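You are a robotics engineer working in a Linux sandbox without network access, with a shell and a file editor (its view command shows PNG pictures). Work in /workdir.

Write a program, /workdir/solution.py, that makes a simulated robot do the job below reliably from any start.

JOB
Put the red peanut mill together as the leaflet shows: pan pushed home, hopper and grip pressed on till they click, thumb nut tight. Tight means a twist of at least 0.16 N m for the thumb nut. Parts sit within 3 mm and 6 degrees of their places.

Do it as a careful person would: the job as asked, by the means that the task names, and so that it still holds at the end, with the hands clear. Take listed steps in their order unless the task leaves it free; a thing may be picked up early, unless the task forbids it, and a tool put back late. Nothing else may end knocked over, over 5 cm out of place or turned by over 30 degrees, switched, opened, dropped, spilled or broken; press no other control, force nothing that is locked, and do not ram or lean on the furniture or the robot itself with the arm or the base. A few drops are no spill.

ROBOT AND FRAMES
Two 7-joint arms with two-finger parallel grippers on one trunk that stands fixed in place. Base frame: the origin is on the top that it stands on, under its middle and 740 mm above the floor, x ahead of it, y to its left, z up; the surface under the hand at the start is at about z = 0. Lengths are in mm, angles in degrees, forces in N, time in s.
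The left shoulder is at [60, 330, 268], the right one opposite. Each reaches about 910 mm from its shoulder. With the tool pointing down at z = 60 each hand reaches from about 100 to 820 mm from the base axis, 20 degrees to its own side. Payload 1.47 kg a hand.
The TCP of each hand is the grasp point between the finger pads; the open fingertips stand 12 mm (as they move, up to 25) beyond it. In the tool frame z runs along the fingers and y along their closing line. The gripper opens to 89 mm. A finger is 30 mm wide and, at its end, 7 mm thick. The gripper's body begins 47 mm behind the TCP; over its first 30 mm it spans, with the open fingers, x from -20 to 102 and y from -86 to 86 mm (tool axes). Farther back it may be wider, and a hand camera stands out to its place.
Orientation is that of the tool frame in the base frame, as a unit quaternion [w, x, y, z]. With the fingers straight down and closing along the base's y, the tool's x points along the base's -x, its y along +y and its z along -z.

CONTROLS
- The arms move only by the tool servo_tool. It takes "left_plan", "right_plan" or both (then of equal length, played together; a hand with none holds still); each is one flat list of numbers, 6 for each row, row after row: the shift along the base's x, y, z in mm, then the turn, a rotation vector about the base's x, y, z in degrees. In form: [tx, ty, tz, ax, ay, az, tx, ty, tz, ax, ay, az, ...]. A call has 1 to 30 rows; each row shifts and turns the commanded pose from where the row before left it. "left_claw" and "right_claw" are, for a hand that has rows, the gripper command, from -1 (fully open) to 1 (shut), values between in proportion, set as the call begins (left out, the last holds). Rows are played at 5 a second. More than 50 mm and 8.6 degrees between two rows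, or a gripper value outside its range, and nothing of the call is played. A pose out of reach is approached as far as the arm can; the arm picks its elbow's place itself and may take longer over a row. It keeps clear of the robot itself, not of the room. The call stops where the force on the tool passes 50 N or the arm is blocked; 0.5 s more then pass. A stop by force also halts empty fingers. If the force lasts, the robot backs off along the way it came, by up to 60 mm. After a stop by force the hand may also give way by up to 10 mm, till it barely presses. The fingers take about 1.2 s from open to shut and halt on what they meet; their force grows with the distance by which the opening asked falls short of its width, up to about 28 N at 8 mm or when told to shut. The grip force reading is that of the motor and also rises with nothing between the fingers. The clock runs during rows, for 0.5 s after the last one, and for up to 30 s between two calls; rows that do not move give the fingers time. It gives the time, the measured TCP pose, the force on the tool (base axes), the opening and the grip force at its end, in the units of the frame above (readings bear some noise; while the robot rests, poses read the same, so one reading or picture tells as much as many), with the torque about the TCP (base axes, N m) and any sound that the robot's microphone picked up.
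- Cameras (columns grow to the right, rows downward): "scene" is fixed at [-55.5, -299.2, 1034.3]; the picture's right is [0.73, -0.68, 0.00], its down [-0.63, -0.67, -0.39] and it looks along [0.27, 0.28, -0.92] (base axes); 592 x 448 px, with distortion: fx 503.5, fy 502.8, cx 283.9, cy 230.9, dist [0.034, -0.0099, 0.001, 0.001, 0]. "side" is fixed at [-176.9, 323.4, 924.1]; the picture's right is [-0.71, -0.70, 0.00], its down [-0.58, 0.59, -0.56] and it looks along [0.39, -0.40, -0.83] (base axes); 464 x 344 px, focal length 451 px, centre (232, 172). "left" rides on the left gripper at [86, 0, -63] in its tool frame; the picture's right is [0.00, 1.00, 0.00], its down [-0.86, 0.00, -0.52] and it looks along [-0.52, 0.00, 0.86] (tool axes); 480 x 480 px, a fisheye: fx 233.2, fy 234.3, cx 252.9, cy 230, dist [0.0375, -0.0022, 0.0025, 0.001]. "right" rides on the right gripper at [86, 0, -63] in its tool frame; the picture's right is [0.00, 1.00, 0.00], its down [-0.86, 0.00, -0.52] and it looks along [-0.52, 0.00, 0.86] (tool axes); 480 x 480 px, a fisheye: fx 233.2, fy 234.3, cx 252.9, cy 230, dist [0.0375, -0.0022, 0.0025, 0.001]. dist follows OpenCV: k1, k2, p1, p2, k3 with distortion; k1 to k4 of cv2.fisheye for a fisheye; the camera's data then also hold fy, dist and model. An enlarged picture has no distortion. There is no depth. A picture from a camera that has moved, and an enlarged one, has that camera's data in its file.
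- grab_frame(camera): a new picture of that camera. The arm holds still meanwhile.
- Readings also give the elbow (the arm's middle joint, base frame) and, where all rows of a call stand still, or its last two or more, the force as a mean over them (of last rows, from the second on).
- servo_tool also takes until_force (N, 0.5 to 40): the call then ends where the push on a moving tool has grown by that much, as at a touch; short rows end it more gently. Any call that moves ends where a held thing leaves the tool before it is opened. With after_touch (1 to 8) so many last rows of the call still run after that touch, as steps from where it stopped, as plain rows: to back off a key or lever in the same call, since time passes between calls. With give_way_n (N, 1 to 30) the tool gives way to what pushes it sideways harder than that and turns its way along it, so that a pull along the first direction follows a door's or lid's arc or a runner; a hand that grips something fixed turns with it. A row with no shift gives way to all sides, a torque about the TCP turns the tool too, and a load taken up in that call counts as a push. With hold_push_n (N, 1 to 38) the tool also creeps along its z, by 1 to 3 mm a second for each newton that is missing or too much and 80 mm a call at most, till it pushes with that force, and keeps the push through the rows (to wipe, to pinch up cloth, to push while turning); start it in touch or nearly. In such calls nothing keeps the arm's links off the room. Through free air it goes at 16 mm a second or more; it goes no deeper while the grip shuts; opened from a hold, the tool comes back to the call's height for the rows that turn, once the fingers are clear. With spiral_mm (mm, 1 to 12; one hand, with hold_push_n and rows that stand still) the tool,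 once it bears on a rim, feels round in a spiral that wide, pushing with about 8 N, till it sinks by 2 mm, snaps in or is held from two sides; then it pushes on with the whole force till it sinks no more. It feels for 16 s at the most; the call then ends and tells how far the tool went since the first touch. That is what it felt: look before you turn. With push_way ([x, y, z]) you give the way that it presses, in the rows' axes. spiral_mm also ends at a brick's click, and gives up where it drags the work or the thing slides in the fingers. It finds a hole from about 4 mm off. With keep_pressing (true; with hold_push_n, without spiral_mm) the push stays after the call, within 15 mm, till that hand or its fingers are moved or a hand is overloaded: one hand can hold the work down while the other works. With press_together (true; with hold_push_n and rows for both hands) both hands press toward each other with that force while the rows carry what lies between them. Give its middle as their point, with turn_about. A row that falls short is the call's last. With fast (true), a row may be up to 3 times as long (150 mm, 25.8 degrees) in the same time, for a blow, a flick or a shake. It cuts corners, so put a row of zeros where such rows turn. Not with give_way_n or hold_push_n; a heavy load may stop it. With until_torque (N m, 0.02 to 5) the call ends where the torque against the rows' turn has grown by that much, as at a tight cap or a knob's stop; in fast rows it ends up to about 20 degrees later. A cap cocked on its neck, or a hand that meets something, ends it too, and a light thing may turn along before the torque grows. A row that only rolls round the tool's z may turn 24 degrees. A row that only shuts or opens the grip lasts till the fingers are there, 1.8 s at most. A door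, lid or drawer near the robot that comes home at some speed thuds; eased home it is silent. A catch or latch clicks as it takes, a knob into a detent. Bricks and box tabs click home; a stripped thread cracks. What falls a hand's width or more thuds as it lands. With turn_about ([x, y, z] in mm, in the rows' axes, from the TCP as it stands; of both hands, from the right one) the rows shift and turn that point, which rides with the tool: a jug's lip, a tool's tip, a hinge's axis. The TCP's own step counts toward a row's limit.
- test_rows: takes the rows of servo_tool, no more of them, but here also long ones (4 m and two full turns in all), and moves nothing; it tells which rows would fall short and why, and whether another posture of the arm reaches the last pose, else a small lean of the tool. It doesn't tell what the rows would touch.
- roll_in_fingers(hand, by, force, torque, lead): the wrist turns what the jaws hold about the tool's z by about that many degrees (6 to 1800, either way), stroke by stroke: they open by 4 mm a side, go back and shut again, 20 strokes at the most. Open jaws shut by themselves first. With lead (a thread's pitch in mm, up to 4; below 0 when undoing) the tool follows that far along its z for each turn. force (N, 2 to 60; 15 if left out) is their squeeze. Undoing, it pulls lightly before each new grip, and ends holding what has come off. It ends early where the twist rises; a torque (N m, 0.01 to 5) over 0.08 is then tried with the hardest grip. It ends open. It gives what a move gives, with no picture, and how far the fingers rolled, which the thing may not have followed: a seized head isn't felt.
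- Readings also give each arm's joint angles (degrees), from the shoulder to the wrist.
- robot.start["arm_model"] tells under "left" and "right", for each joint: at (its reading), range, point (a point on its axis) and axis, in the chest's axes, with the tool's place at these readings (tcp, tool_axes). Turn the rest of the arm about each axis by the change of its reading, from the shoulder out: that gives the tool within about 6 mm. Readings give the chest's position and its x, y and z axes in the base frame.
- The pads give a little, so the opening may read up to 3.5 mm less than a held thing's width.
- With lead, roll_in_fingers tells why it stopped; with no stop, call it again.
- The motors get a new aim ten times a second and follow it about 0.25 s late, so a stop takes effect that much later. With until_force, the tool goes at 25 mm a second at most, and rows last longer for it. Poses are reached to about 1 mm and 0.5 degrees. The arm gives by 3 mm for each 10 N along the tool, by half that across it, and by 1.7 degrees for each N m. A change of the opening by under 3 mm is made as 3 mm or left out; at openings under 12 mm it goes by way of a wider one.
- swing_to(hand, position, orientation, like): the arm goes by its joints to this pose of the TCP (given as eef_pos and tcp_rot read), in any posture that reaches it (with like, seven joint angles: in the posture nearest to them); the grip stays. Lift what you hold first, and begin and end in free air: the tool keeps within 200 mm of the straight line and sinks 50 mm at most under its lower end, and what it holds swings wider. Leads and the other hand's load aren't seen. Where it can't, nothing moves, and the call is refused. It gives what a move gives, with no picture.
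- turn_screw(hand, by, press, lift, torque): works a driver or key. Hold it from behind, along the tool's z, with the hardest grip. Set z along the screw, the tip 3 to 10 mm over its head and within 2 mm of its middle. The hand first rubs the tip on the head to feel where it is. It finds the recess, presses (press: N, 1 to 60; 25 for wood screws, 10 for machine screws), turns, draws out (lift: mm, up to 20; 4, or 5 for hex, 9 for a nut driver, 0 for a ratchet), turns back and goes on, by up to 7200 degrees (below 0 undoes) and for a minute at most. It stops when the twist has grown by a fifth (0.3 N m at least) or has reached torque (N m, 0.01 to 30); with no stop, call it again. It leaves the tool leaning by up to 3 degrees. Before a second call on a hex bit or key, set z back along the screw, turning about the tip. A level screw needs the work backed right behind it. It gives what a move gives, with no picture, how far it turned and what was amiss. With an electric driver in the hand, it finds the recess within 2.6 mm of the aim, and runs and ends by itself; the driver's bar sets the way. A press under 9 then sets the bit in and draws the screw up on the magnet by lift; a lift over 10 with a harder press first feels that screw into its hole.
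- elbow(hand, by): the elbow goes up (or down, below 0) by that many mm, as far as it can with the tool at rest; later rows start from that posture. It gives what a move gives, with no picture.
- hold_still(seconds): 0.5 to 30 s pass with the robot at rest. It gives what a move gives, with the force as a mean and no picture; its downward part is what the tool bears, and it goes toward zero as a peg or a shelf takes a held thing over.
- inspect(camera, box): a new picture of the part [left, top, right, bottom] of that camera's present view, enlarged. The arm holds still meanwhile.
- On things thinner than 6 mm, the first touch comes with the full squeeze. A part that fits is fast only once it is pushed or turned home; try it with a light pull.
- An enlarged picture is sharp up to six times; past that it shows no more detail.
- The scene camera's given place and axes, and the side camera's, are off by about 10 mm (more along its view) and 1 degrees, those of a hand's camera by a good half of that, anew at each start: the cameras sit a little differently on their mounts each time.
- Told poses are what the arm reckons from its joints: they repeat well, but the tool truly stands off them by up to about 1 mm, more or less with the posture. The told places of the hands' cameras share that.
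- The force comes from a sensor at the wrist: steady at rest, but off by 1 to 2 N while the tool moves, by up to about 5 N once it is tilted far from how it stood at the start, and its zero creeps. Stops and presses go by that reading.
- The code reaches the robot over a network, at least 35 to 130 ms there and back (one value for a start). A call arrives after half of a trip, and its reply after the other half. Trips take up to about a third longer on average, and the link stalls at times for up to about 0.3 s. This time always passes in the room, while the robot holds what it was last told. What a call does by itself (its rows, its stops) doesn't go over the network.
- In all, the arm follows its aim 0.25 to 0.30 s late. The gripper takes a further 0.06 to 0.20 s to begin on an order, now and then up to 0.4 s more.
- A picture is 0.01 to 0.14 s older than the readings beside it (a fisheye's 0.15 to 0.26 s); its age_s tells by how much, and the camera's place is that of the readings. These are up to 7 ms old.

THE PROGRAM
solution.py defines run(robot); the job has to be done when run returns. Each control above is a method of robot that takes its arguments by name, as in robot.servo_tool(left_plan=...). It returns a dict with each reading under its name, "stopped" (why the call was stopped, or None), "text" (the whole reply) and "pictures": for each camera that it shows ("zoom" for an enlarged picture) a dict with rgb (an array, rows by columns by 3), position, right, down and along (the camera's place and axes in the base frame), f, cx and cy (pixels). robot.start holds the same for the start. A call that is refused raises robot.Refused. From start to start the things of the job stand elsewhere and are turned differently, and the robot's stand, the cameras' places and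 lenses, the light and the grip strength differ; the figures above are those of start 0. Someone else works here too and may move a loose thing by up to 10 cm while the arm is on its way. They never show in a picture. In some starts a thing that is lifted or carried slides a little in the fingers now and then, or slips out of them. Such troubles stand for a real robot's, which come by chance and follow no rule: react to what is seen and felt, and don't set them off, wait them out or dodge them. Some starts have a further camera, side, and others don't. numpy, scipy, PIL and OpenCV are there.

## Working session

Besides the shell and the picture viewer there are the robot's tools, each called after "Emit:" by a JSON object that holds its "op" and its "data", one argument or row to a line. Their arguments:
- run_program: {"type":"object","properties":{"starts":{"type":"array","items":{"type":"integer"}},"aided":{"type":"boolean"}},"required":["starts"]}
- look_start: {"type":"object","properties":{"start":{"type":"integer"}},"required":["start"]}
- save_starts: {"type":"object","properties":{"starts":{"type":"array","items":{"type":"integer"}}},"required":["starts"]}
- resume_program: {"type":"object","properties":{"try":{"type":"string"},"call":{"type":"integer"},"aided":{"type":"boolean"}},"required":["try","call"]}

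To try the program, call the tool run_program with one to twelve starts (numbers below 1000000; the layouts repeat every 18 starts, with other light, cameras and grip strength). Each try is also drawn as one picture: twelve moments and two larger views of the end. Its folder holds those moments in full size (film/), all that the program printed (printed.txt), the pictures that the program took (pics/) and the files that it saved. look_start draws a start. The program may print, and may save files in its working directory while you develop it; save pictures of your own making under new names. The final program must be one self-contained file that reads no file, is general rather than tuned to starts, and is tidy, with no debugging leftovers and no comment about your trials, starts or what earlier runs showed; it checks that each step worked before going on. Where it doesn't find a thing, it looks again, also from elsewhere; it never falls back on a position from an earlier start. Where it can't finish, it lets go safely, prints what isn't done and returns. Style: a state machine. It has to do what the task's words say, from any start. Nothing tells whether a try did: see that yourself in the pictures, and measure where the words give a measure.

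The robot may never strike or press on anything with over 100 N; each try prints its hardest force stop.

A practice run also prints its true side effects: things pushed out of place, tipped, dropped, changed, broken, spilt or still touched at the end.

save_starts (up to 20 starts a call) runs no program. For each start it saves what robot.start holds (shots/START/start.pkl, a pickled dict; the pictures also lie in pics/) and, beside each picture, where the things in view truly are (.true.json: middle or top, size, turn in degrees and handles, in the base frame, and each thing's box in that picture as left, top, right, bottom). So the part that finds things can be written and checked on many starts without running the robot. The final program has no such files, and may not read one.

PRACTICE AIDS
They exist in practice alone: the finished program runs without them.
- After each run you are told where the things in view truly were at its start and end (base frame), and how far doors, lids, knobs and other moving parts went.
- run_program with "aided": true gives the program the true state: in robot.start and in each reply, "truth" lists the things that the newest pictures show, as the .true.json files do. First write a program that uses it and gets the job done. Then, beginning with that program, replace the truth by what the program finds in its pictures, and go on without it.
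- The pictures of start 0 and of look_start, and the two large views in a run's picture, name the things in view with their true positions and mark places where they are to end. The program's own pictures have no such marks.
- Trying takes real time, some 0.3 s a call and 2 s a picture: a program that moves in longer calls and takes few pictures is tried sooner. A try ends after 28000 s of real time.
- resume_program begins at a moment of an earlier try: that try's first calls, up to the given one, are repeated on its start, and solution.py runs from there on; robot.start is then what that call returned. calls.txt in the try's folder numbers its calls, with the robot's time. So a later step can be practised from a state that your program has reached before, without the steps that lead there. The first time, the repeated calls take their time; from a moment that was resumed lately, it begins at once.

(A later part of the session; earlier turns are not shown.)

```bash
cd /workdir; grep "   slide" runs/047_start*/log.txt | cut -c6-330; echo; awk '/crank gauge/,/nut pick/' runs/047_start95/log.txt | cut -c1-230
```

```text
047_start78/log.txt:   slide 280 94 89 86 82 78 74 70 66 62 58/F0,2(0.2,-0.3) 55/F0,2(0.0,0.0) 50 46 42 38 34 30 26 22 18/F0,3(0.1,-0.1) 14 10 6 2 0/F2,1(0.1,-0.1)
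047_start85/log.txt:   slide 274 93 89 85 81 77 72 68 64 61 57/F2,3(0.1,-0.3) 53 49 45 41/F1,2(0.4,0.4) 37 33 29 25 21 17 13 11/F2,3(0.2,0.2) 11/F8,4(0.7,0.9) 11 6 1/F1,2(0.9,0.9) 0/F4,1(0.8,0.8)
047_start86/log.txt:   slide 271 94 90 86 81 77 73 70 65 61 57 53 49 45 41 37/F1,3(0.1,-0.4) 33 29/F0,2(-0.1,-0.1) 26 22 18 14 9 6/F1,2(0.0,-0.1) 2 0/F2,1(0.0,-0.1)
047_start88/log.txt:   slide 328 93 88 84 81 77 72 68 64 60 57 53 48 44 40/F0,2(-0.3,-0.1) 37 32 29 24 21 17 13 9 5 0
047_start91/log.txt:   slide 282 93 89 84 80 76 73 68 64 60 56 52 48 44 40 36 32 28 24 21 16 12 10/F4,2(-0.1,-0.1) 10/F12,3(0.2,0.1) 9 4 -0/F2,1(1.3,0.1)
047_start91/log.txt:   slide 357 93 89 86 81 77 73 70 66 61 57 53 50 45 41 38 33 30 25 22 18 14 10 6 2 0/F3,0(0.1,0.0)
047_start93/log.txt:   slide 276 93 89 85 81 77 73 69 65 61 57 53 49 45/F0,3(0.0,-0.0) 41 37/F1,3(-0.0,0.2) 34/F1,3(-0.2,-0.0) 30 26 23 17 14/F0,2(-0.1,-0.1) 10/F0,1(0.0,-0.1) 6 2 0/F3,1(0.0,0.3)
047_start94/log.txt:   slide 268 93 90 85 81 79/F3,2(-0.0,0.0) 73/F-1,1(-0.2,0.9) 70/F2,3(0.0,1.0) 65/F-1,2(0.5,1.3) 62 57 54 49 46 42/F2,3(0.4,1.3) 37 33 29 25/F-0,2(0.8,1.6) 21/F0,2(0.7,1.5) 17 13 9 5 2 -0/F2,1(0.9,1.6)
047_start95/log.txt:   slide 276 93 89 85 80 77 73 69 65 61 57/F1,2(-0.3,-0.3) 53/F0,2(-0.2,-0.5) 50/F1,2(-0.2,-0.3) 46 41 37 34 30 26 22 18 14 10 6 2 -0/F3,2(-0.4,-0.3)
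047_start96/log.txt:   slide 273 93 89 85 81 78 73 69 65 61 57 53 50 45 41 38 33/F-1,2(-0.0,-0.3) 29/F0,3(-0.1,-0.2) 25 21 17 13 9 5 2 0/F4,2(0.0,-0.1)

381 crank gauge (sim 571, real 756)
   gauge 389 square [0.76, 0.6] w0.64 n447 [-0.7  0.6  0.6] [ 0.1 -0.  22.7] 
   square -37.3
389 crank pick (sim 581, real 767)
   begin right cost 3.0 w29 yaw 0 lean -15 at [-0.8  0.  29. ] q [29, -18, -8, 144, -2, 65, 155]
   confirm 395 crank [0.58] w0.53 n368 [-0.2  0.4 -0.4] [ 0.7  0.4 -0.1] 
   confirm 398 crank [0.51] w0.45 n357 [-0.5 -0.3  0.4] [-0.2  0.2  0.1] 
   > 400 r  p [344.4, -217.5, 39.7] F [0.3, 0.8, 0.6] w 28.3
402 crank carry (sim 607, real 792)
   begin right cost 0.4 to [  0.    0.  143.3] tilt 0 q [57, -26, -7, 148, -4, 43, -1]
   measure 410 crank [0.62, 0.52] w0.52 n565 [ 0.8 -0.4 -0.7] [ 0.1  0.7 -0.4] [0.50/728 [0.1 0.6 0.3]] [0.50/814 [-0.1  0.5 -0.1]]
410 crank insert (sim 616, real 806)
   measure 414 crank [0.57, 0.56] w0.49 n603 [-0.3  0.2 -0.7] [ 0.2 -0.1  0.1] [0.54/698 [0.2 0.6 0.9]] [0.53/524 [0.5 0.8 0.6]]
   > 424 r ['stopped in row 1 (right hand): touch'] p [310.8, -32.2, 190.2] F [-0.4, 0.1, 0.4] w 28.3
   ease 424 -23.7:0.1 -21.6:0.2 -20.5:0.3 -18.0:0.2 -15.8:0.2 -14.3:0.2 -12.1:0.2 -9.5:0.3 -9.5:0.2
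   measure 428 crank [0.57, 0.55] w0.52 n597 [-0.  -0.   0.2] [-0.1 -0.3  0. ] [0.56/681 [-0.2 -0.3  0.9]] [0.53/596 [-0.  -0.1  0.3]]
   > 432 r ['stopped in row 1 (right hand): touch'] p [310.5, -32.5, 189.9] F [-0.5, -0.4, -0.2] w 28.3
   ease 432 -12.0:0.3 -10.3:0.1 -9.4:0.4
   measure 436 crank [0.56, 0.54] w0.49 n595 [ 0.3 -0.   0.1] [-0.1 -0.1 -0. ] [0.55/663 [-0.1  0.7  0.8]] [0.53/596 [0.1 0.5 0.5]]
   > 440 r ['stopped in row 1 (right hand): touch'] p [310.9, -32.6, 190.6] F [0.1, 0.2, -0.2] w 28.3
   ease 440 -12.1:0.4 -10.8:0.6 -10.2:0.4
   measure 444 crank [0.55, 0.53] w0.47 n599 [-0.3  0.1 -0.2] [-0.1 -0.   0. ] [0.55/654 [-0.4  0.   1.1]] [0.54/584 [0.1 0.3 0.7]]
   > 448 r ['stopped in row 1 (right hand): touch'] p [310.5, -32.0, 189.7] F [0.0, -0.1, -0.1] w 28.3
   ease 448 -11.9:0.6 -9.8:0.5 -9.1:0.4
   measure 452 crank [0.58, 0.54] w0.50 n594 [ 0.1 -0.1  0.3] [ 0.1 -0.1 -0.1] [0.56/630 [-0.2  0.2  0.9]] [0.54/599 [0.1 0.3 0.5]]
   > 456 r ['stopped in row 1 (right hand): touch'] p [311.1, -31.7, 190.6] F [-0.1, 0.3, 0.0] w 28.3
   ease 456 -12.6:0.2 -10.8:0.4 -10.3:0.3
   measure 460 crank [0.53, 0.56] w0.48 n603 [ 0.4 -0.2 -0.1] [-1.8 -2.8  0.1] [0.55/653 [-0.3  0.1  0.9]] [0.53/585 [0.2 0.3 0.7]]
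   measure 464 crank [0.55, 0.52] w0.48 n591 [ 0. -0. -0.] [-0.1  0.1 -0.1] [0.53/609 [-0.3 -0.1  1. ]] [0.52/590 [0.2 0.3 0.7]]
   > 468 r ['stopped in row 1 (right hand): touch'] p [310.8, -33.6, 190.2] F [-0.5, -0.1, 0.7] w 28.3
   ease 468 -12.0:0.6 -10.2:0.5 -9.7:0.3
  PRINT crank, insert: it wouldn't go in
!! TROUBLE
469 crank recover (sim 663, real 880)
471 crank gauge (sim 666, real 883)
   gauge 478 square [0.79, 0.66] w0.65 n467 [0.3 0.2 1.1] [ 0.1 -0.1 22.5] 
   square -37.5
478 crank carry (sim 675, real 897)
   begin right cost 0.6 to [  0.    0.  143.3] tilt 0 q [57, -28, -7, 150, -3, 39, -1]
   measure 487 crank [0.6, 0.52] w0.50 n570 [ 0.6 -0.4  0.3] [1.1 2.1 0. ] [0.48/673 [-0.3 -0.3  0.5]] [0.50/820 [-0.5 -0.9  0.5]]
487 crank insert (sim 688, real 916)
   measure 491 crank [0.58, 0.55] w0.49 n591 [-0.   0.3 -0.6] [ 0.2 -0.1  0.1] [0.53/637 [-0.1  1.   0.6]] [0.53/524 [0.7 0.7 1.1]]
   > 501 r ['stopped in row 1 (right hand): touch'] p [310.7, -32.3, 190.2] F [0.1, 0.0, 0.6] w 28.3
   ease 501 -24.2:0.4 -21.8:0.4 -19.5:0.3 -18.4:0.3 -16.1:0.5 -14.1:0.8 -11.6:0.5 -10.3:0.2 -9.5:0.1
   measure 505 crank [0.57, 0.53] w0.50 n599 [-0.   0.1  0.2] [ 0.  -0.1  0. ] [0.56/626 [-0.1  0.6  1.2]] [0.53/601 [ 0.4 -0.   1. ]]
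   > 509 r ['stopped in row 1 (right hand): touch'] p [310.6, -32.4, 190.2] F [-0.4, -0.1, 0.1] w 28.3
   ease 509 -12.2:0.3 -10.1:0.3 -9.6:0.2
   measure 513 crank [0.55, 0.53] w0.49 n590 [ 0.1 -0.3  0.1] [-0.4 -0.5  0. ] [0.55/620 [-0.1  0.7  0.9]] [0.53/599 [ 0.3 -0.   1. ]]
   ease 520 -12.1:0.9 -9.8:0.7 -6.6:0.1 -3.6:0.0 -2.4:0.1 -0.7:0.6
   ease 530 0.0:1.2 0.0:0.8 0.0:0.8 0.0:0.9 0.0:0.8/F-0,2 0.0:0.6 0.0:0.3 -0.1:0.5 0.0:0.3 0.0:0.2
532 crank verify (sim 728, real 980)
   verify 535 crank [0.53, 0.6] w0.49 n685 [0.1 0.2 0.4] [ 0.6  3.6 -0.6] [0.52/649 [-0.4  0.4  1. ]] [0.56/412 [0.5 0.3 1.3]]
535 nut pick (sim 729, real 985)
```

```bash
cd /workdir; awk '/grip pick/,/review/' runs/047_start88/log.txt | grep -v "   crank \[" | cut -c1-210
```

```text
571 grip pick (sim 1060, real 1384)
   begin right cost 3.0 w29 yaw 180 lean -45 at [-19.1   0.   36.2] q [-3, 6, -13, 124, 25, 84, 25]
   confirm 575 grip [0.54] w0.40 n200 [-0.1  0.3  0. ] [-0.  -0.   0.2] 
   confirm 578 grip [0.47] w0.41 n182 [ 0.2 -0.2 -0. ] [-0.2 -0.1 -0. ] 
   > 580 r  p [411.6, -328.9, 34.8] F [0.2, 0.7, -0.1] w 28.3
582 grip carry (sim 1084, real 1411)
   begin right cost 0.9 to [ 75.5  -0.3 149.5] tilt 3 q [49, 2, -9, 119, 32, 89, -139]
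   measure 592 grip [0.43, 0.41] w0.36 n357 [ 0.9 -0.4  0. ] [-0.3 -2.4 -0.1] [0.59/482 [1.  0.4 0.4]] [0.51/1021 [ 1. -0.  0.]]
592 grip insert (sim 1098, real 1432)
   measure 596 grip [0.41, 0.31] w0.29 n344 [ 1.2 -1.7 -1.3] [-1.9 -2.6 -0.3] [0.60/449 [ 0.4 -0.1  0.7]] [0.53/939 [ 0.1 -0.4  0.4]]
   measure 600 grip [0.46, 0.27] w0.31 n347 [-10.3   1.7  -7.8] [ 4.5 22.7 -0.5] [0.59/448 [ 0.1 -0.2  0.8]] [0.53/935 [-0.1 -0.4  0.4]]
   measure 604 grip [0.39, 0.36] w0.31 n301 [-2.1  0.4  3.5] [0.9 7.6 0.9] [0.57/490 [ 0.2 -0.4  0.8]] [0.53/929 [ 0.1 -0.4  0.6]]
   ease 607 -20.3:0.3 -19.3:0.3/F3,1
   measure 611 grip [0.42, 0.36] w0.31 n301 [-1.7  1.3  2.3] [1.8 6.  0.6] [0.55/495 [ 0.3 -0.4  0.7]] [0.53/925 [ 0.  -0.4  0.5]]
   measure 615 grip [0.43, 0.38] w0.33 n300 [ 5.3 -1.   1. ] [-1.9 -7.1 -0.1] [0.57/464 [ 0.1 -0.3  1. ]] [0.53/928 [-0.  -0.3  0.5]]
   measure 619 grip [0.44, 0.36] w0.33 n308 [-0.7  1.3  2.3] [ 2.7  4.  -0.1] [0.58/424 [ 0.2 -0.1  1.1]] [0.54/932 [ 0.1 -0.3  0.5]]
   ease 623 -20.1:0.5 -19.0:0.2/F3,1 -18.1:0.3/F7,2
   measure 627 grip [0.42, 0.35] w0.32 n347 [ 1.3 -0.2  0.2] [-0.1 -2.8 -0.3] [0.57/395 [ 0.3 -0.4  1.1]] [0.54/925 [-0.  -0.4  0.6]]
   measure 631 grip [0.44, 0.38] w0.33 n297 [-0.6  1.1  2.5] [ 3.1  3.8 -0.4] [0.58/420 [ 0.2 -0.2  1. ]] [0.53/927 [-0.1 -0.3  0.6]]
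   ease 635 -20.0:0.6 -18.9:0.2/F3,2 -18.2:0.4/F6,2
   measure 639 grip [0.44, 0.37] w0.32 n296 [-0.9  1.1  2.6] [ 2.8  4.4 -0.2] [0.57/441 [ 0.3 -1.   1. ]] [0.54/932 [ 0.  -0.6  0.6]]
   measure 643 grip [0.46, 0.39] w0.35 n293 [-2.1  1.   2.9] [2.7 6.9 0.4] [0.59/451 [ 0.2 -0.4  0.8]] [0.53/922 [-0.1 -0.3  0.4]]
  PRINT grip, insert: it has shifted in the fingers
!! TROUBLE
643 grip recover (sim 1154, real 1533)
645 grip carry (sim 1159, real 1538)
   begin right cost 1.3 to [ 75.1  -0.7 149.9] tilt 4 q [43, -7, -12, 134, 48, 81, -127]
   measure 651 grip [0.37, 0.32] w0.31 n358 [ 4.6 -1.8  1.2] [-4.  -7.7 -0.4] [0.54/296 [0.4 0.1 0.9]] [0.51/1057 [-0.3 -0.5  0. ]]
651 grip insert (sim 1162, real 1546)
   measure 655 grip [0.49, 0.27] w0.33 n352 [-0.3 -0.3 -0.1] [-0.6  0.4  0. ] [0.55/286 [0.8 0.1 1.1]] [0.53/1021 [-0.1 -0.6  0.2]]
   ease 659 -20.0:0.6 -17.6:0.2/F2,0 -17.2:0.2/F4,1
   measure 663 grip [0.48, 0.27] w0.33 n353 [ 0.1 -0.1  0. ] [-0.2 -0.2  0. ] [0.57/263 [ 0.5 -0.3  1.1]] [0.52/1024 [-0.4 -0.8  0.3]]
   ease 668 -19.4:0.5 -18.6:0.6 -17.3:0.4/F3,0 -16.2:0.2/F9,2
   measure 672 grip [0.45, 0.25] w0.30 n355 [-0.2  0.5  0.3] [1.4 0.6 0. ] [0.56/268 [ 0.5 -0.3  1.1]] [0.51/1018 [-0.5 -0.8  0.4]]
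   measure 676 grip [0.45, 0.28] w0.32 n357 [ 5.5 -5.8  1.4] [-11.6 -11.2  -0.6] [0.55/251 [ 0.5 -0.1  1.2]] [0.52/1026 [-0.4 -0.6  0.4]]
   ease 679 -17.8:0.5 -17.0:0.2/F3,1
   measure 683 grip [0.49, 0.26] w0.34 n354 [-0.2  0.  -0.3] [0.  0.4 0. ] [0.58/246 [ 0.3 -0.1  1.2]] [0.52/1011 [-0.4 -0.3  0.4]]
   ease 686 -17.7:0.4 -16.8:0.2/F3,1
   measure 690 grip [0.47, 0.25] w0.31 n352 [-0. -0.  0.] [-0.9  0.1  0.1] [0.56/255 [0.5 0.3 1.2]] [0.52/1018 [-0.2 -0.2  0.3]]
   ease 694 -17.9:0.6 -16.7:0.1/F3,1 -16.0:0.5/F7,0
   measure 698 grip [0.48, 0.27] w0.33 n353 [ 5.3 -5.7  1.8] [ -9.8 -10.5  -1.2] [0.60/241 [ 0.4 -0.3  1.1]] [0.52/1004 [-0.3 -0.8  0.4]]
   ease 701 -17.8:0.2 -16.7:0.3/F4,1
  PRINT grip, insert: it wouldn't go in
!! TROUBLE
702 grip recover (sim 1218, real 1635)
704 grip carry (sim 1221, real 1638)
   begin right cost 1.3 to [ 75.3  -0.4 150.4] tilt 3 q [48, 24, -1, 91, 20, 113, -150]
   measure 710 grip [0.44, 0.31] w0.30 n332 [ 0.1 -1.7  1.3] [-1.8 -0.5 -0.2] [0.51/396 [ 0.3 -0.8  0.6]] [0.53/970 [-0.1 -0.7  0.3]]
710 grip insert (sim 1225, real 1647)
   measure 714 grip [0.45, 0.32] w0.29 n321 [-3.1 -1.6 -2.5] [-3.7  6.8  0.8] [0.51/348 [ 0.5 -0.4  0.6]] [0.54/920 [-0.  -0.2  0.3]]
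   measure 718 grip [0.46, 0.34] w0.33 n333 [-2.8 -1.3 -2.8] [-3.4  6.5  0.9] [0.54/394 [ 0.4 -0.   0.7]] [0.54/911 [-0.2 -0.1  0.5]]
   measure 722 grip [0.48, 0.3] w0.31 n328 [-2.4  0.8 -2.6] [0.9 4.9 1.1] [0.53/468 [ 0.4 -0.7  0.7]] [0.52/919 [-0.2 -0.5  0.7]]
   ease 725 -20.0:0.6 -18.7:0.3/F3,0
   measure 729 grip [0.43, 0.29] w0.29 n329 [-0.3 -1.1  0.1] [-2.7  0.9  0.6] [0.53/484 [ 0.4 -0.4  0.6]] [0.52/919 [-0.3 -0.2  0.7]]
   measure 733 grip [0.42, 0.28] w0.26 n317 [ 0.3 -0.3  0.1] [-0.2 -0.4 -0.1] [0.52/474 [ 0.4 -0.3  0.5]] [0.52/932 [-0.2 -0.2  0.6]]
   ease 736 -19.9:0.2 -19.2:0.5/F3,1
   measure 740 grip [0.42, 0.28] w0.28 n325 [-0.2 -0.6 -0.2] [-1.2  0.7  0.3] [0.52/481 [ 0.8 -0.5  0.5]] [0.53/940 [-0.2 -0.2  0.5]]
   ease 743 -19.9:0.1 -19.1:0.2/F4,1
   measure 747 grip [0.41, 0.25] w0.27 n321 [-0.3 -0.4 -0. ] [-1.   0.6  0.3] [0.52/471 [ 0.5 -0.3  0.3]] [0.53/945 [-0.4 -0.2  0.6]]
   ease 751 -20.2:0.6 -18.9:0.4/F3,1 -18.0:0.4/F7,3
   measure 755 grip [0.4, 0.28] w0.26 n329 [-0.1 -0.7  0.1] [-1.3 -0.   0.2] [0.52/460 [ 0.4 -0.3  0.3]] [0.53/951 [-0.3 -0.3  0.5]]
   ease 766 -19.4:0.5 -18.3:0.3 -15.8:0.4 -13.7:0.1 -11.7:0.1 -10.1:0.2 -8.1:0.3 -6.0:0.5 -4.0:0.2/F1,1 -3.4:0.4/F4,1
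   > 768 r ['heard: thud'] p [256.4, 10.6, 231.0] F [0.6, 1.0, -0.4] w 42.8
768 grip verify (sim 1288, real 1755)
   verify 771 grip [0.04, 0.08] w0.03 n330 [ 0.6  8.3 -1.2] [ 2.3 -2.   5.4] [0.45/598 [ 0.3 -0.3  0.5]] [0.50/1030 [-0.2  0.   0.6]]
   verify 779 grip [0.13, 0.13] w0.06 n410 [3.7 8.3 7.2] [0.2 1.3 5.7] [0.59/992 [-0.7 -0.7  0.7]] [0.59/993 [ 0.5 -0.3  0.7]]
779 crank straighten (sim 1303, real 1771)
   begin right cost 2.4 w14 yaw 0 lean 0 at [42.   0.  25.1] q [66, -16, -5, 128, -5, 66, 63]
   confirm 786 crank [0.56] w0.55 n274 [ 0.9  0.4 -0.2] [-0.1 -0.2 -0.2] 
   confirm 789 crank [0.62] w0.54 n260 [ 0.9 -0.8  0.2] [-0.5  0.5  0.4] 
   > 791 r  p [270.6, 9.2, 174.2] F [0.5, 0.4, 0.0] w 14.1
   ease 793 0.4:2.6 0.0:0.2
795 crank verify (sim 1332, real 1798)
   verify 797 crank [0.65] w0.59 n266 [ 0.3 -0.2 -0.3] [-1.   2.   1.5] [0.54/754 [ 0.6 -0.   1.2]]
797 nut tighten (sim 1333, real 1801)
   begin left cost 1.0 w27 yaw -60 lean 0 at [-0.   0.  27.1] q [59, -13, -7, 125, -2, 68, -2]
   confirm 802 nut [0.75] w0.69 n168 [-0.1 -0.1  1.1] [-0.3 -0.3  0. ] 
   confirm 805 nut [0.71] w0.67 n169 [-0.4  0.4  0.7] [-0.1 -0.1  0. ] 
   > 807 l  p [316.2, 7.8, 190.3] F [-1.4, -1.1, 0.6] w 26.0
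   > 808 roll_in_fingers ['fingers rolled: 1.0', 'strokes: 2', 'stopped: the twist at the wrist rose to the torque asked for']
810 nut verify (sim 1365, real 1838)
   verify 812 nut [0.72] w0.64 n169 [-0.   0.5  0.9] [-0.6 -0.4  0. ] [0.57/961 [0.5 0.1 1.2]]
812 grip seek (sim 1366, real 1841)
   examine 825 grip [0.65, 0.51] w0.52 n428 [ 122.2 -151.9   14.3] tilt 83 yaw -18 
825 grip pick (sim 1384, real 1857)
   begin right cost 3.4 w29 yaw 180 lean -45 at [-19.1   0.   36.2] q [59, -18, -7, 148, 13, 85, 28]
   confirm 830 grip [0.63] w0.57 n200 [-0.7 -0.2  0.1] [ 0.  -0.  -0.1] 
   confirm 833 grip [0.52] w0.51 n183 [ 0.2 -0.2 -0. ] [ 0.1 -0.4  0.1] 
   > 835 r  p [135.8, -144.7, 34.9] F [1.1, 0.8, 0.1] w 28.8
837 grip carry (sim 1409, real 1881)
   REFUSED swing_to it found no way there; nothing right [88, 13, -9, 105, -22, 100, 151] from [[-5, -27, -22, 118, 2, 96, -124], [56, -24, -5, 135, 13, 105, 32]]
   REFUSED swing_to it found no way there; nothing right [88, 13, -9, 105, -22, 100, 151] from [[-5, -27, -22, 118, 2, 96, -124], [56, -24, -5, 135, 13, 105, 32]]
   begin right cost 1.4 to [ 75.6   1.9 151. ] tilt 2 q [49, 15, -1, 100, 19, 103, -156]
   measure 848 grip [0.43, 0.49] w0.39 n334 [ 0.6 -0.7 -0. ] [-0.6 -0.9 -0.1] [0.51/415 [0.5 0.7 0.4]] [0.51/927 [-0.4  0.5  0. ]]
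848 grip insert (sim 1424, real 1903)
   measure 852 grip [0.45, 0.47] w0.39 n331 [ 0.2 -0.1  0.1] [ 0.3 -0.1 -0.1] [0.53/375 [0.5 0.1 0.1]] [0.52/852 [-0.6 -0.4  0.2]]
   ease 864 -20.1:0.1 -17.7:0.6 -15.9:0.5 -14.7:0.5/F2,1 -11.4:0.5 -10.4:0.4 -7.7:0.2 -6.3:0.2 -4.0:0.2 -2.5:0.2/F3,1 -2.0:0.6/F5,3
866 grip verify (sim 1445, real 1935)
   verify 869 grip [0.46, 0.39] w0.40 n351 [ 0.3 -0.3  1.6] [-0.  -0.9  0. ] [0.55/612 [ 0.4 -0.5  1.1]] [0.55/944 [-0.4 -0.6  0.5]]
869 grip press (sim 1446, real 1940)
   > 870 r  p [256.7, 7.6, 227.9] F [0.8, 0.5, 0.0] w 0.0
   begin right cost 0.1 (0, 0) q [69, -21, -4, 128, -5, 72, 0]
   > 887 r ['heard: snap'] p [236.8, 2.3, 217.2] F [-4.3, -2.9, 17.7] w 0.0
   ease 887 -1.8:0.5 -0.2:0.2/F2,1 0.3:0.6/F4,1 0.7:0.3/F6,1 1.2:0.4/F9,3 2.0:0.8/F12,3 2.8:1.0/F15,3 4.0:1.4/F18,5
889 grip verify (sim 1476, real 1977)
   verify 891 grip [0.45] w0.44 n203 [ 0.3 -0.3  0.6] [-1.2 -0.2  0.1] [0.52/1025 [ 0.7 -0.9  1.6]]
891 None review (sim 1478, real 1980)
```

```bash
cd /workdir; cat tools/show.py | head -20; python3 tools/show.py 047_start88 0592 0596 0600 0655 0755 0852
```

```text
import cv2,numpy as np,sys,glob
ims=[]
for a in sys.argv[2:]:
    for f in sorted(glob.glob(f'/workdir/runs/{sys.argv[1]}*/{a}*.jpg')):
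        im=cv2.imread(f); im=np.pad(im,((0,0),(0,840-im.shape[1]),(0,0))); t=f.split('/')[-2][4:]+' '+f.split('/')[-1][:-4]
        cv2.putText(im,t,(3,16),0,0.55,(0,0,0),3);cv2.putText(im,t,(3,16),0,0.55,(0,255,255),1); ims.append(im)
cols=1 if len(ims)<3 else 2
while len(ims)%cols: ims.append(ims[0]*0)
out=np.vstack([np.hstack(ims[i:i+cols]) for i in range(0,len(ims),cols)])
if cols==2: out=cv2.resize(out,None,fx=.8,fy=.8,interpolation=cv2.INTER_AREA)
cv2.imwrite('/workdir/view/a.png',out)
```

View /workdir/view/a.png

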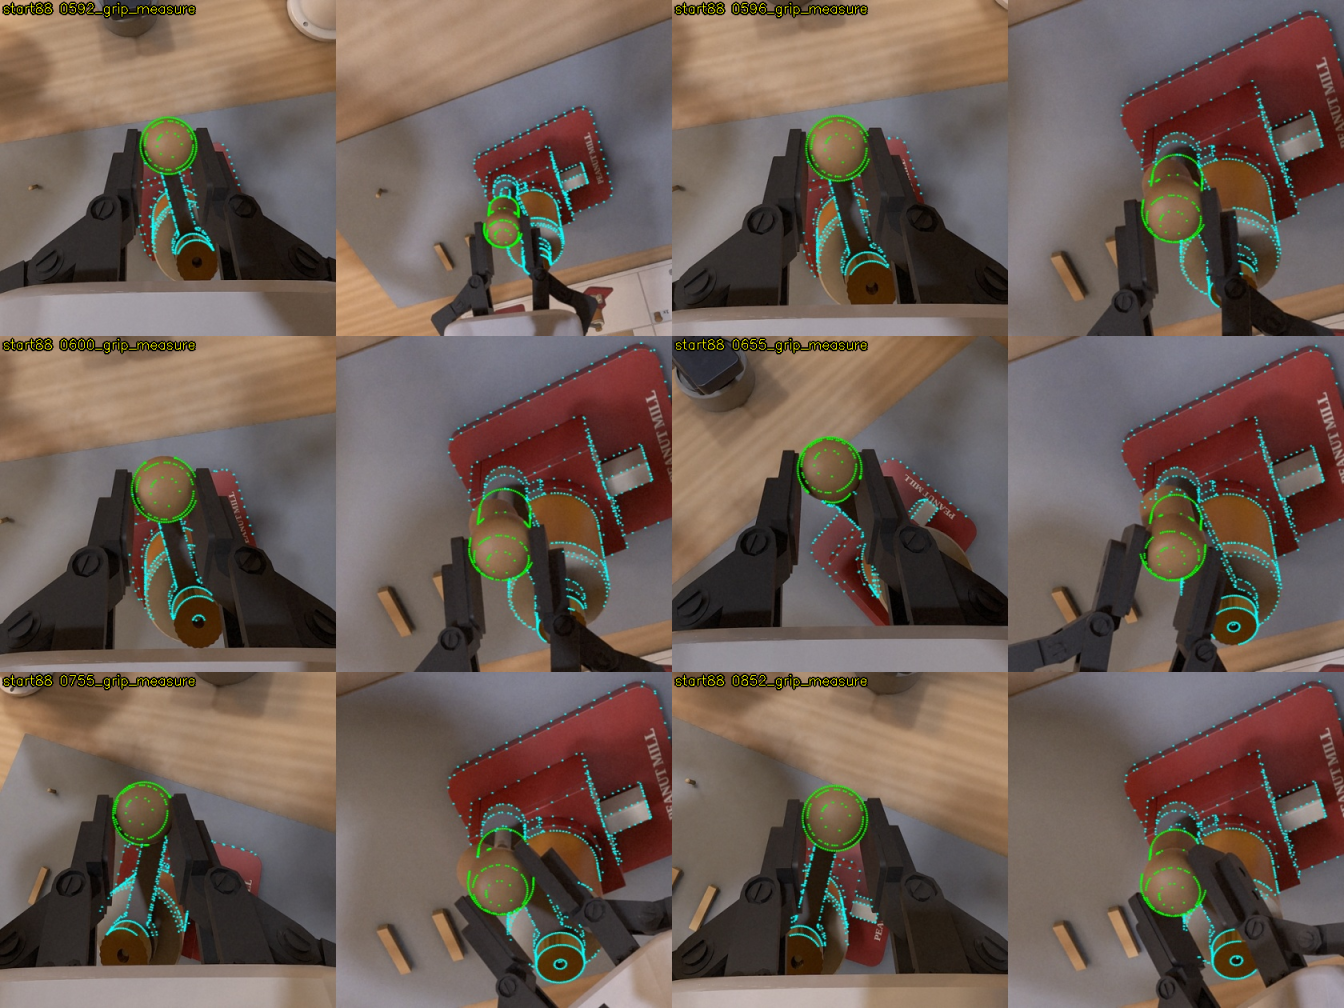

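```bash
cd /workdir && ls && wc -l src/*.py
```

```text
pics
runs
shots
solution.py
src
src_025
src_028
src_033
src_036
src_038
src_043
start0
tools
view
    96 src/a_head.py
   161 src/b1_shapes.py
    91 src/b2_models.py
   226 src/b3_vision.py
    95 src/c_arm.py
   132 src/d_rig.py
   183 src/e_space.py
   110 src/f_find.py
    82 src/g1_world.py
    84 src/g2_locate.py
   167 src/h_scout.py
   326 src/i_plan.py
   222 src/j_work.py
   469 src/k_job.py
  2444 total
```

```bash
cd /workdir && cat src/j_work.py
```

```text
# ---------------------------------------------------------------- handling parts

TOUCH = 7.0
CRANK_PLAY = 1.8


class Worker(Scout):
    """Takes hold of parts, measures them against the mill and moves them near other things."""

    def __init__(self, rig, world):
        super().__init__(rig, world)
        self.exits = {hand: [] for hand in HANDS}
        self.attempt, self.flops = [], []

    def misgiving(self, option):
        """The option's cost, raised for each time that one much like it has ended in trouble."""
        return option.cost + 3 * sum(np.all(np.less(gap(option.way[-1], flop), (25, 20))) for flop in self.flops)

    def swept(self, option):
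        arm = self.rig.arms[option.hand]
        return whole_arm(arm, arm.solve(option.way, option.posture, 12)[0]).reshape(-1, 4)

    def begin(self, options, opening=None):
        """Takes an arm to the start of the best of the options that it has a way to."""
        tried = []
        for option in sorted(options, key=self.misgiving):
            hand = option.hand
            if any(hand == each.hand and np.abs(option.posture - each.posture).max() < 25 for each in tried):
                continue
            if opening and abs(opening(option) - self.rig.opening(hand)) > 2:
                self.rig.jaws(hand, opening(option))
            free = room_between(self.swept(option)[None], self.arm_balls(other(hand)))[0] > 40
            if free and self.travel(hand, option.posture) or self.make_room(hand) and self.travel(hand, option.posture):
                if self.rig.can_follow(hand, option.way[1:]):
                    self.attempt = [option.way[-1]]
                    return option
            tried.append(option)
        raise Blocked("no way was found")

    def creep(self, hand, goal):
        """Goes straight to a pose until something is touched; tells whether the hand fell short."""
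        touched = self.rig.move(hand, goal, 25, until_force=TOUCH)
        return gap(self.rig.tool(hand), goal)[0] > (2 if touched else 4)

    def ease(self, hand, goals, way, limit):
        """Goes through poses a small step apart, yielding to side forces, until the hand pushes along the
        way with the limit or something snaps in; tells whether that happened."""
        rig, aside = self.rig, np.zeros(3)
        zero, snaps = rig.force(hand), rig.snaps
        for goal in goals:
            stopped = rig.move(hand, raised(goal, aside), 25, until_force=limit + 4)
            force = rig.force(hand) - zero
            if stopped or -force @ way > limit or rig.snaps > snaps:
                return True
            across = force - (force @ way) * way
            aside += 0.1 * across * (np.linalg.norm(across) > 1.5)
        return False

    def withdraw(self, hand):
        """Goes back out by the way that the hand came in."""
        while self.exits[hand]:
            goal = self.exits[hand].pop()
            if all(self.rig.move(hand, goal, until_force=15) for _ in range(2)):
                raise Trouble(f"the {hand} hand was caught on its way out")

    def let_go(self, hand):
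        grasp, self.load[hand] = self.load[hand], None
        self.rig.jaws(hand, grasp.width + GAPE)
        self.withdraw(hand)

    def spans(self, hand, grasp):
        """Whether the jaws stand as far apart as they should in a grasp."""
        return -3.6 < self.rig.opening(hand) - grasp.width < 3

    def check_hold(self, hand):
        grasp = self.load[hand]
        if not self.rig.grips(hand):
            raise Trouble(f"the {grasp.name} isn't in the {hand} hand")
        if not self.spans(hand, grasp):
            raise Slipped(f"the {grasp.name} has slipped in the {hand} hand")

    def held(self, hand):
        return self.rig.tool(hand) @ inv(self.load[hand].pose)

    def confirm(self, hand, name, place):
        """Where a part lies, by a look from the hand that is about to take it."""
        body, things = BODIES[name], self.world.things(name)
        views = [self.rig.look(hand, apply(place, body.centre), body.radius + 15)]
        fit = best_fit(body, [place], views, (2.5, 2.5, 0.4, 0.7, 0.7, 2.5), things)
        if fit.points < 60:
            return place
        if fit.score < 0.42:
            rival = best_fit(body, [place], views, (12, 12, 0.4, 0.7, 0.7, 12), things)
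            if fit.score < 0.25 or rival.beats(fit, 0.08):
                raise Trouble(f"the {name} isn't where it was")
        return fit.pose

    def take(self, options, place):
        """Shuts a hand on a part; tells which hand."""
        option = self.begin(options, lambda option: option.detail.width + GAPE)
        hand, grasp = option.hand, option.detail
        self.exits[hand] = []
        for station in (1, 2):
            place = self.confirm(hand, grasp.name, place)
            way = approach(place @ grasp.pose)
            self.exits[hand].append(way[station - 1])
            if self.creep(hand, way[station]):
                raise Trouble(f"the {hand} hand met something on its way to the {grasp.name}")
        self.rig.jaws(hand, 0)
        if not self.spans(hand, grasp):
            self.rig.jaws(hand, grasp.width + GAPE)
            raise Trouble(f"the {hand} hand didn't get a good hold of the {grasp.name}")
        self.load[hand] = grasp
        return hand

    def watch(self, hand, point, tool, shun, front):
        """Sets the other hand's camera where it sees a point from another side than this hand's will."""
        own = unit((tool @ self.rig.mounts[hand])[:3, 3] - point)

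        def dislike(eyes):
            lines = unit(eyes - point)
            return (4 * (lines @ own) ** 2 + 6 * (lines @ tool[:3, 1]) ** 2 + 2 * lines[:, 2] +
                    8 * np.maximum(0, 0.2 - lines @ front) + np.linalg.norm(eyes - point, axis=1) / 100)

        return self.aim(other(hand), point, [260, 320, 400], [30, 47, 62], dislike, shun)

    def anchor(self, views, point, name, place):
        """Sets the cameras' poses right by the mill as their views show it, the named part aside."""
        world, part = self.world, [(BODIES[name], place)]
        found = [(view, Fit(world.assembly(name), world.mill, [view], (1.5, 1.5, 1, 0.2, 0.2, 0.5), part,
                            apply(inv(world.mill), point))) for view in views]
        sure = [fit for _, fit in found if fit.points > 150]
        drifts = [np.hypot(*(apply(fit.pose @ inv(world.mill), point) - point)[:2]) for fit in sure if fit.score > 0.25]
        if sure and max(drifts, default=np.inf) > 3.5:
            raise Moved("the mill isn't where it was")
        if len(sure) == 2 and min(fit.score for fit in sure) > 0.3:
            world.mill = level(blend(sure[0].pose, sure[1].pose, 0.5), BOARD_TOP)
        for view, fit in found:
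            if fit.score > 0.25:
                view.camera = world.mill @ inv(fit.pose) @ view.camera
        if "crank" in world.seats and name in ("nut", "grip") and len(views) > 1:
            others = [thing for thing in world.mounted(name) if thing[0] is not BODIES["crank"]] + part
            fit = best_fit(BODIES["crank"], [world.mill @ world.seats["crank"]], views, (0.6, 0.6, 0.6, 1, 1.2, 3),
                           others, pivot=np.zeros(3), play=0.2, frame=world.mill)
            if fit.score < 0.25:
                raise Moved("the crank isn't as it was")
            world.turn_crank(inv(world.mill) @ fit.pose)

    def measure(self, hand, cameras, point, radius, at_mill):
        """Finds out how the part sits in the hand."""
        self.check_hold(hand)
        grasp, held = self.load[hand], self.held(hand)
        views = [self.rig.look(camera, point, radius) for camera in cameras]
        if at_mill:
            self.anchor(views, point, grasp.name, held)
        tool, things = self.rig.tool(hand), self.world.things(grasp.name)

        def fitted(pivots, spread):
            guesses = [tool @ turn(EY, pivot, (0, 0, 12)) @ inv(grasp.pose) for pivot in pivots]
            return best_fit(BODIES[grasp.name], guesses, views, spread, things, pivot=apply(grasp.pose, (0, 0, 12)),
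                            play=0.2, frame=tool)

        fit = fitted([0], (2.5, 1.2, 2.5, 1.5, 4, 1.5))
        if fit.score < 0.42:
            rival = fitted(range(-60, 61, 15), (5, 1.2, 5, 2, 7, 2))
            fit = rival if rival.beats(fit, 0.04) else fit
        if fit.score < 0.25:
            raise Slipped(f"the {grasp.name} wasn't made out in the {hand} hand")
        place = by_lugs(fit.pose, views, things) if grasp.name == "burr" else fit.pose
        self.load[hand] = grasp._replace(pose=inv(place) @ tool)

    def slide_down(self, hand, zero):
        """Takes the held auger down the rod by feel; zero is the wrench in free air.

        Where it binds it is tipped the way that the rod twists it; where it sticks it is tried a little aside.
        """
        rig, top, seat = self.rig, apply(self.world.mill, ROD_TOP * EZ), self.world.mill @ SEATS["auger"]
        goal, aside, tries = rig.tool(hand), (0, 0), itertools.cycle(arc(0.8, count=4))
        for _ in range(70):
            stopped = rig.move(hand, shift(*aside) @ goal, 25, until_force=10)
            self.check_hold(hand)
            (force, torque), bottom = rig.wrench(hand) - zero, self.held(hand)[:3, 3]
            short, stuck = bottom[2] - seat[2, 3], stopped or force[2] > 4
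            if short < 0.7 + 4 * stuck:
                return
            if force[2] > 1.5:
                pivot = (bottom + top) / 2
                moment = (torque + np.cross(rig.tool(hand)[:3, 3] - pivot, force)) * (1, 1, 0)
                goal = turn(moment, min(1.2, np.linalg.norm(moment) / 200), pivot) @ goal
            if stuck and short < 20:
                aside = next(tries)
            yielding = 0.1 * force[:2] * (np.hypot(*force[:2]) > 1.5)
            goal = shift(*yielding, rig.tool(hand)[2, 3] - goal[2, 3] + (2 if stuck else -min(4, short + 1))) @ goal
        raise Trouble("it wouldn't go down the rod")

    def swivel(self, hand):
        """Turns the held crank about the rod till it points as the leaflet shows, and on by its play."""
        def pointing():
            return heading((inv(world.mill) @ self.held(hand))[:3, 0])

        world = self.world
        aim = -np.clip(pointing(), -CRANK_PLAY, CRANK_PLAY)
        for _ in range(4):
            start, off = self.rig.tool(hand), pointing() - aim
            if abs(off) > 0.8:
                spins = np.linspace(0, -off, 2 + int(abs(off) / 4))[1:]
                self.ease(hand, [turn(EZ, spin, world.mill[:3, 3]) @ start for spin in spins], -EZ, 8)
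        world.square = 0.0
        world.turn_crank(SEATS["crank"] @ turn(EZ, pointing() - aim))
        self.exits[hand] = [shift(z=55) @ self.rig.tool(hand)]

    def screw_down(self, hand):
        """Rolls the held nut on until it is tight; tells whether it is."""
        for _ in range(6):
            reply = self.rig.call("roll_in_fingers", hand=hand, by=1800, lead=1.0, torque=0.25, force=20)
            self.rig.aims[hand], self.rig.settled = self.rig.tool(hand), False
            self.exits[hand] = [shift(z=55) @ self.rig.tool(hand)]
            if reply["stopped"]:
                return "torque asked for" in reply["stopped"]
        return False
```

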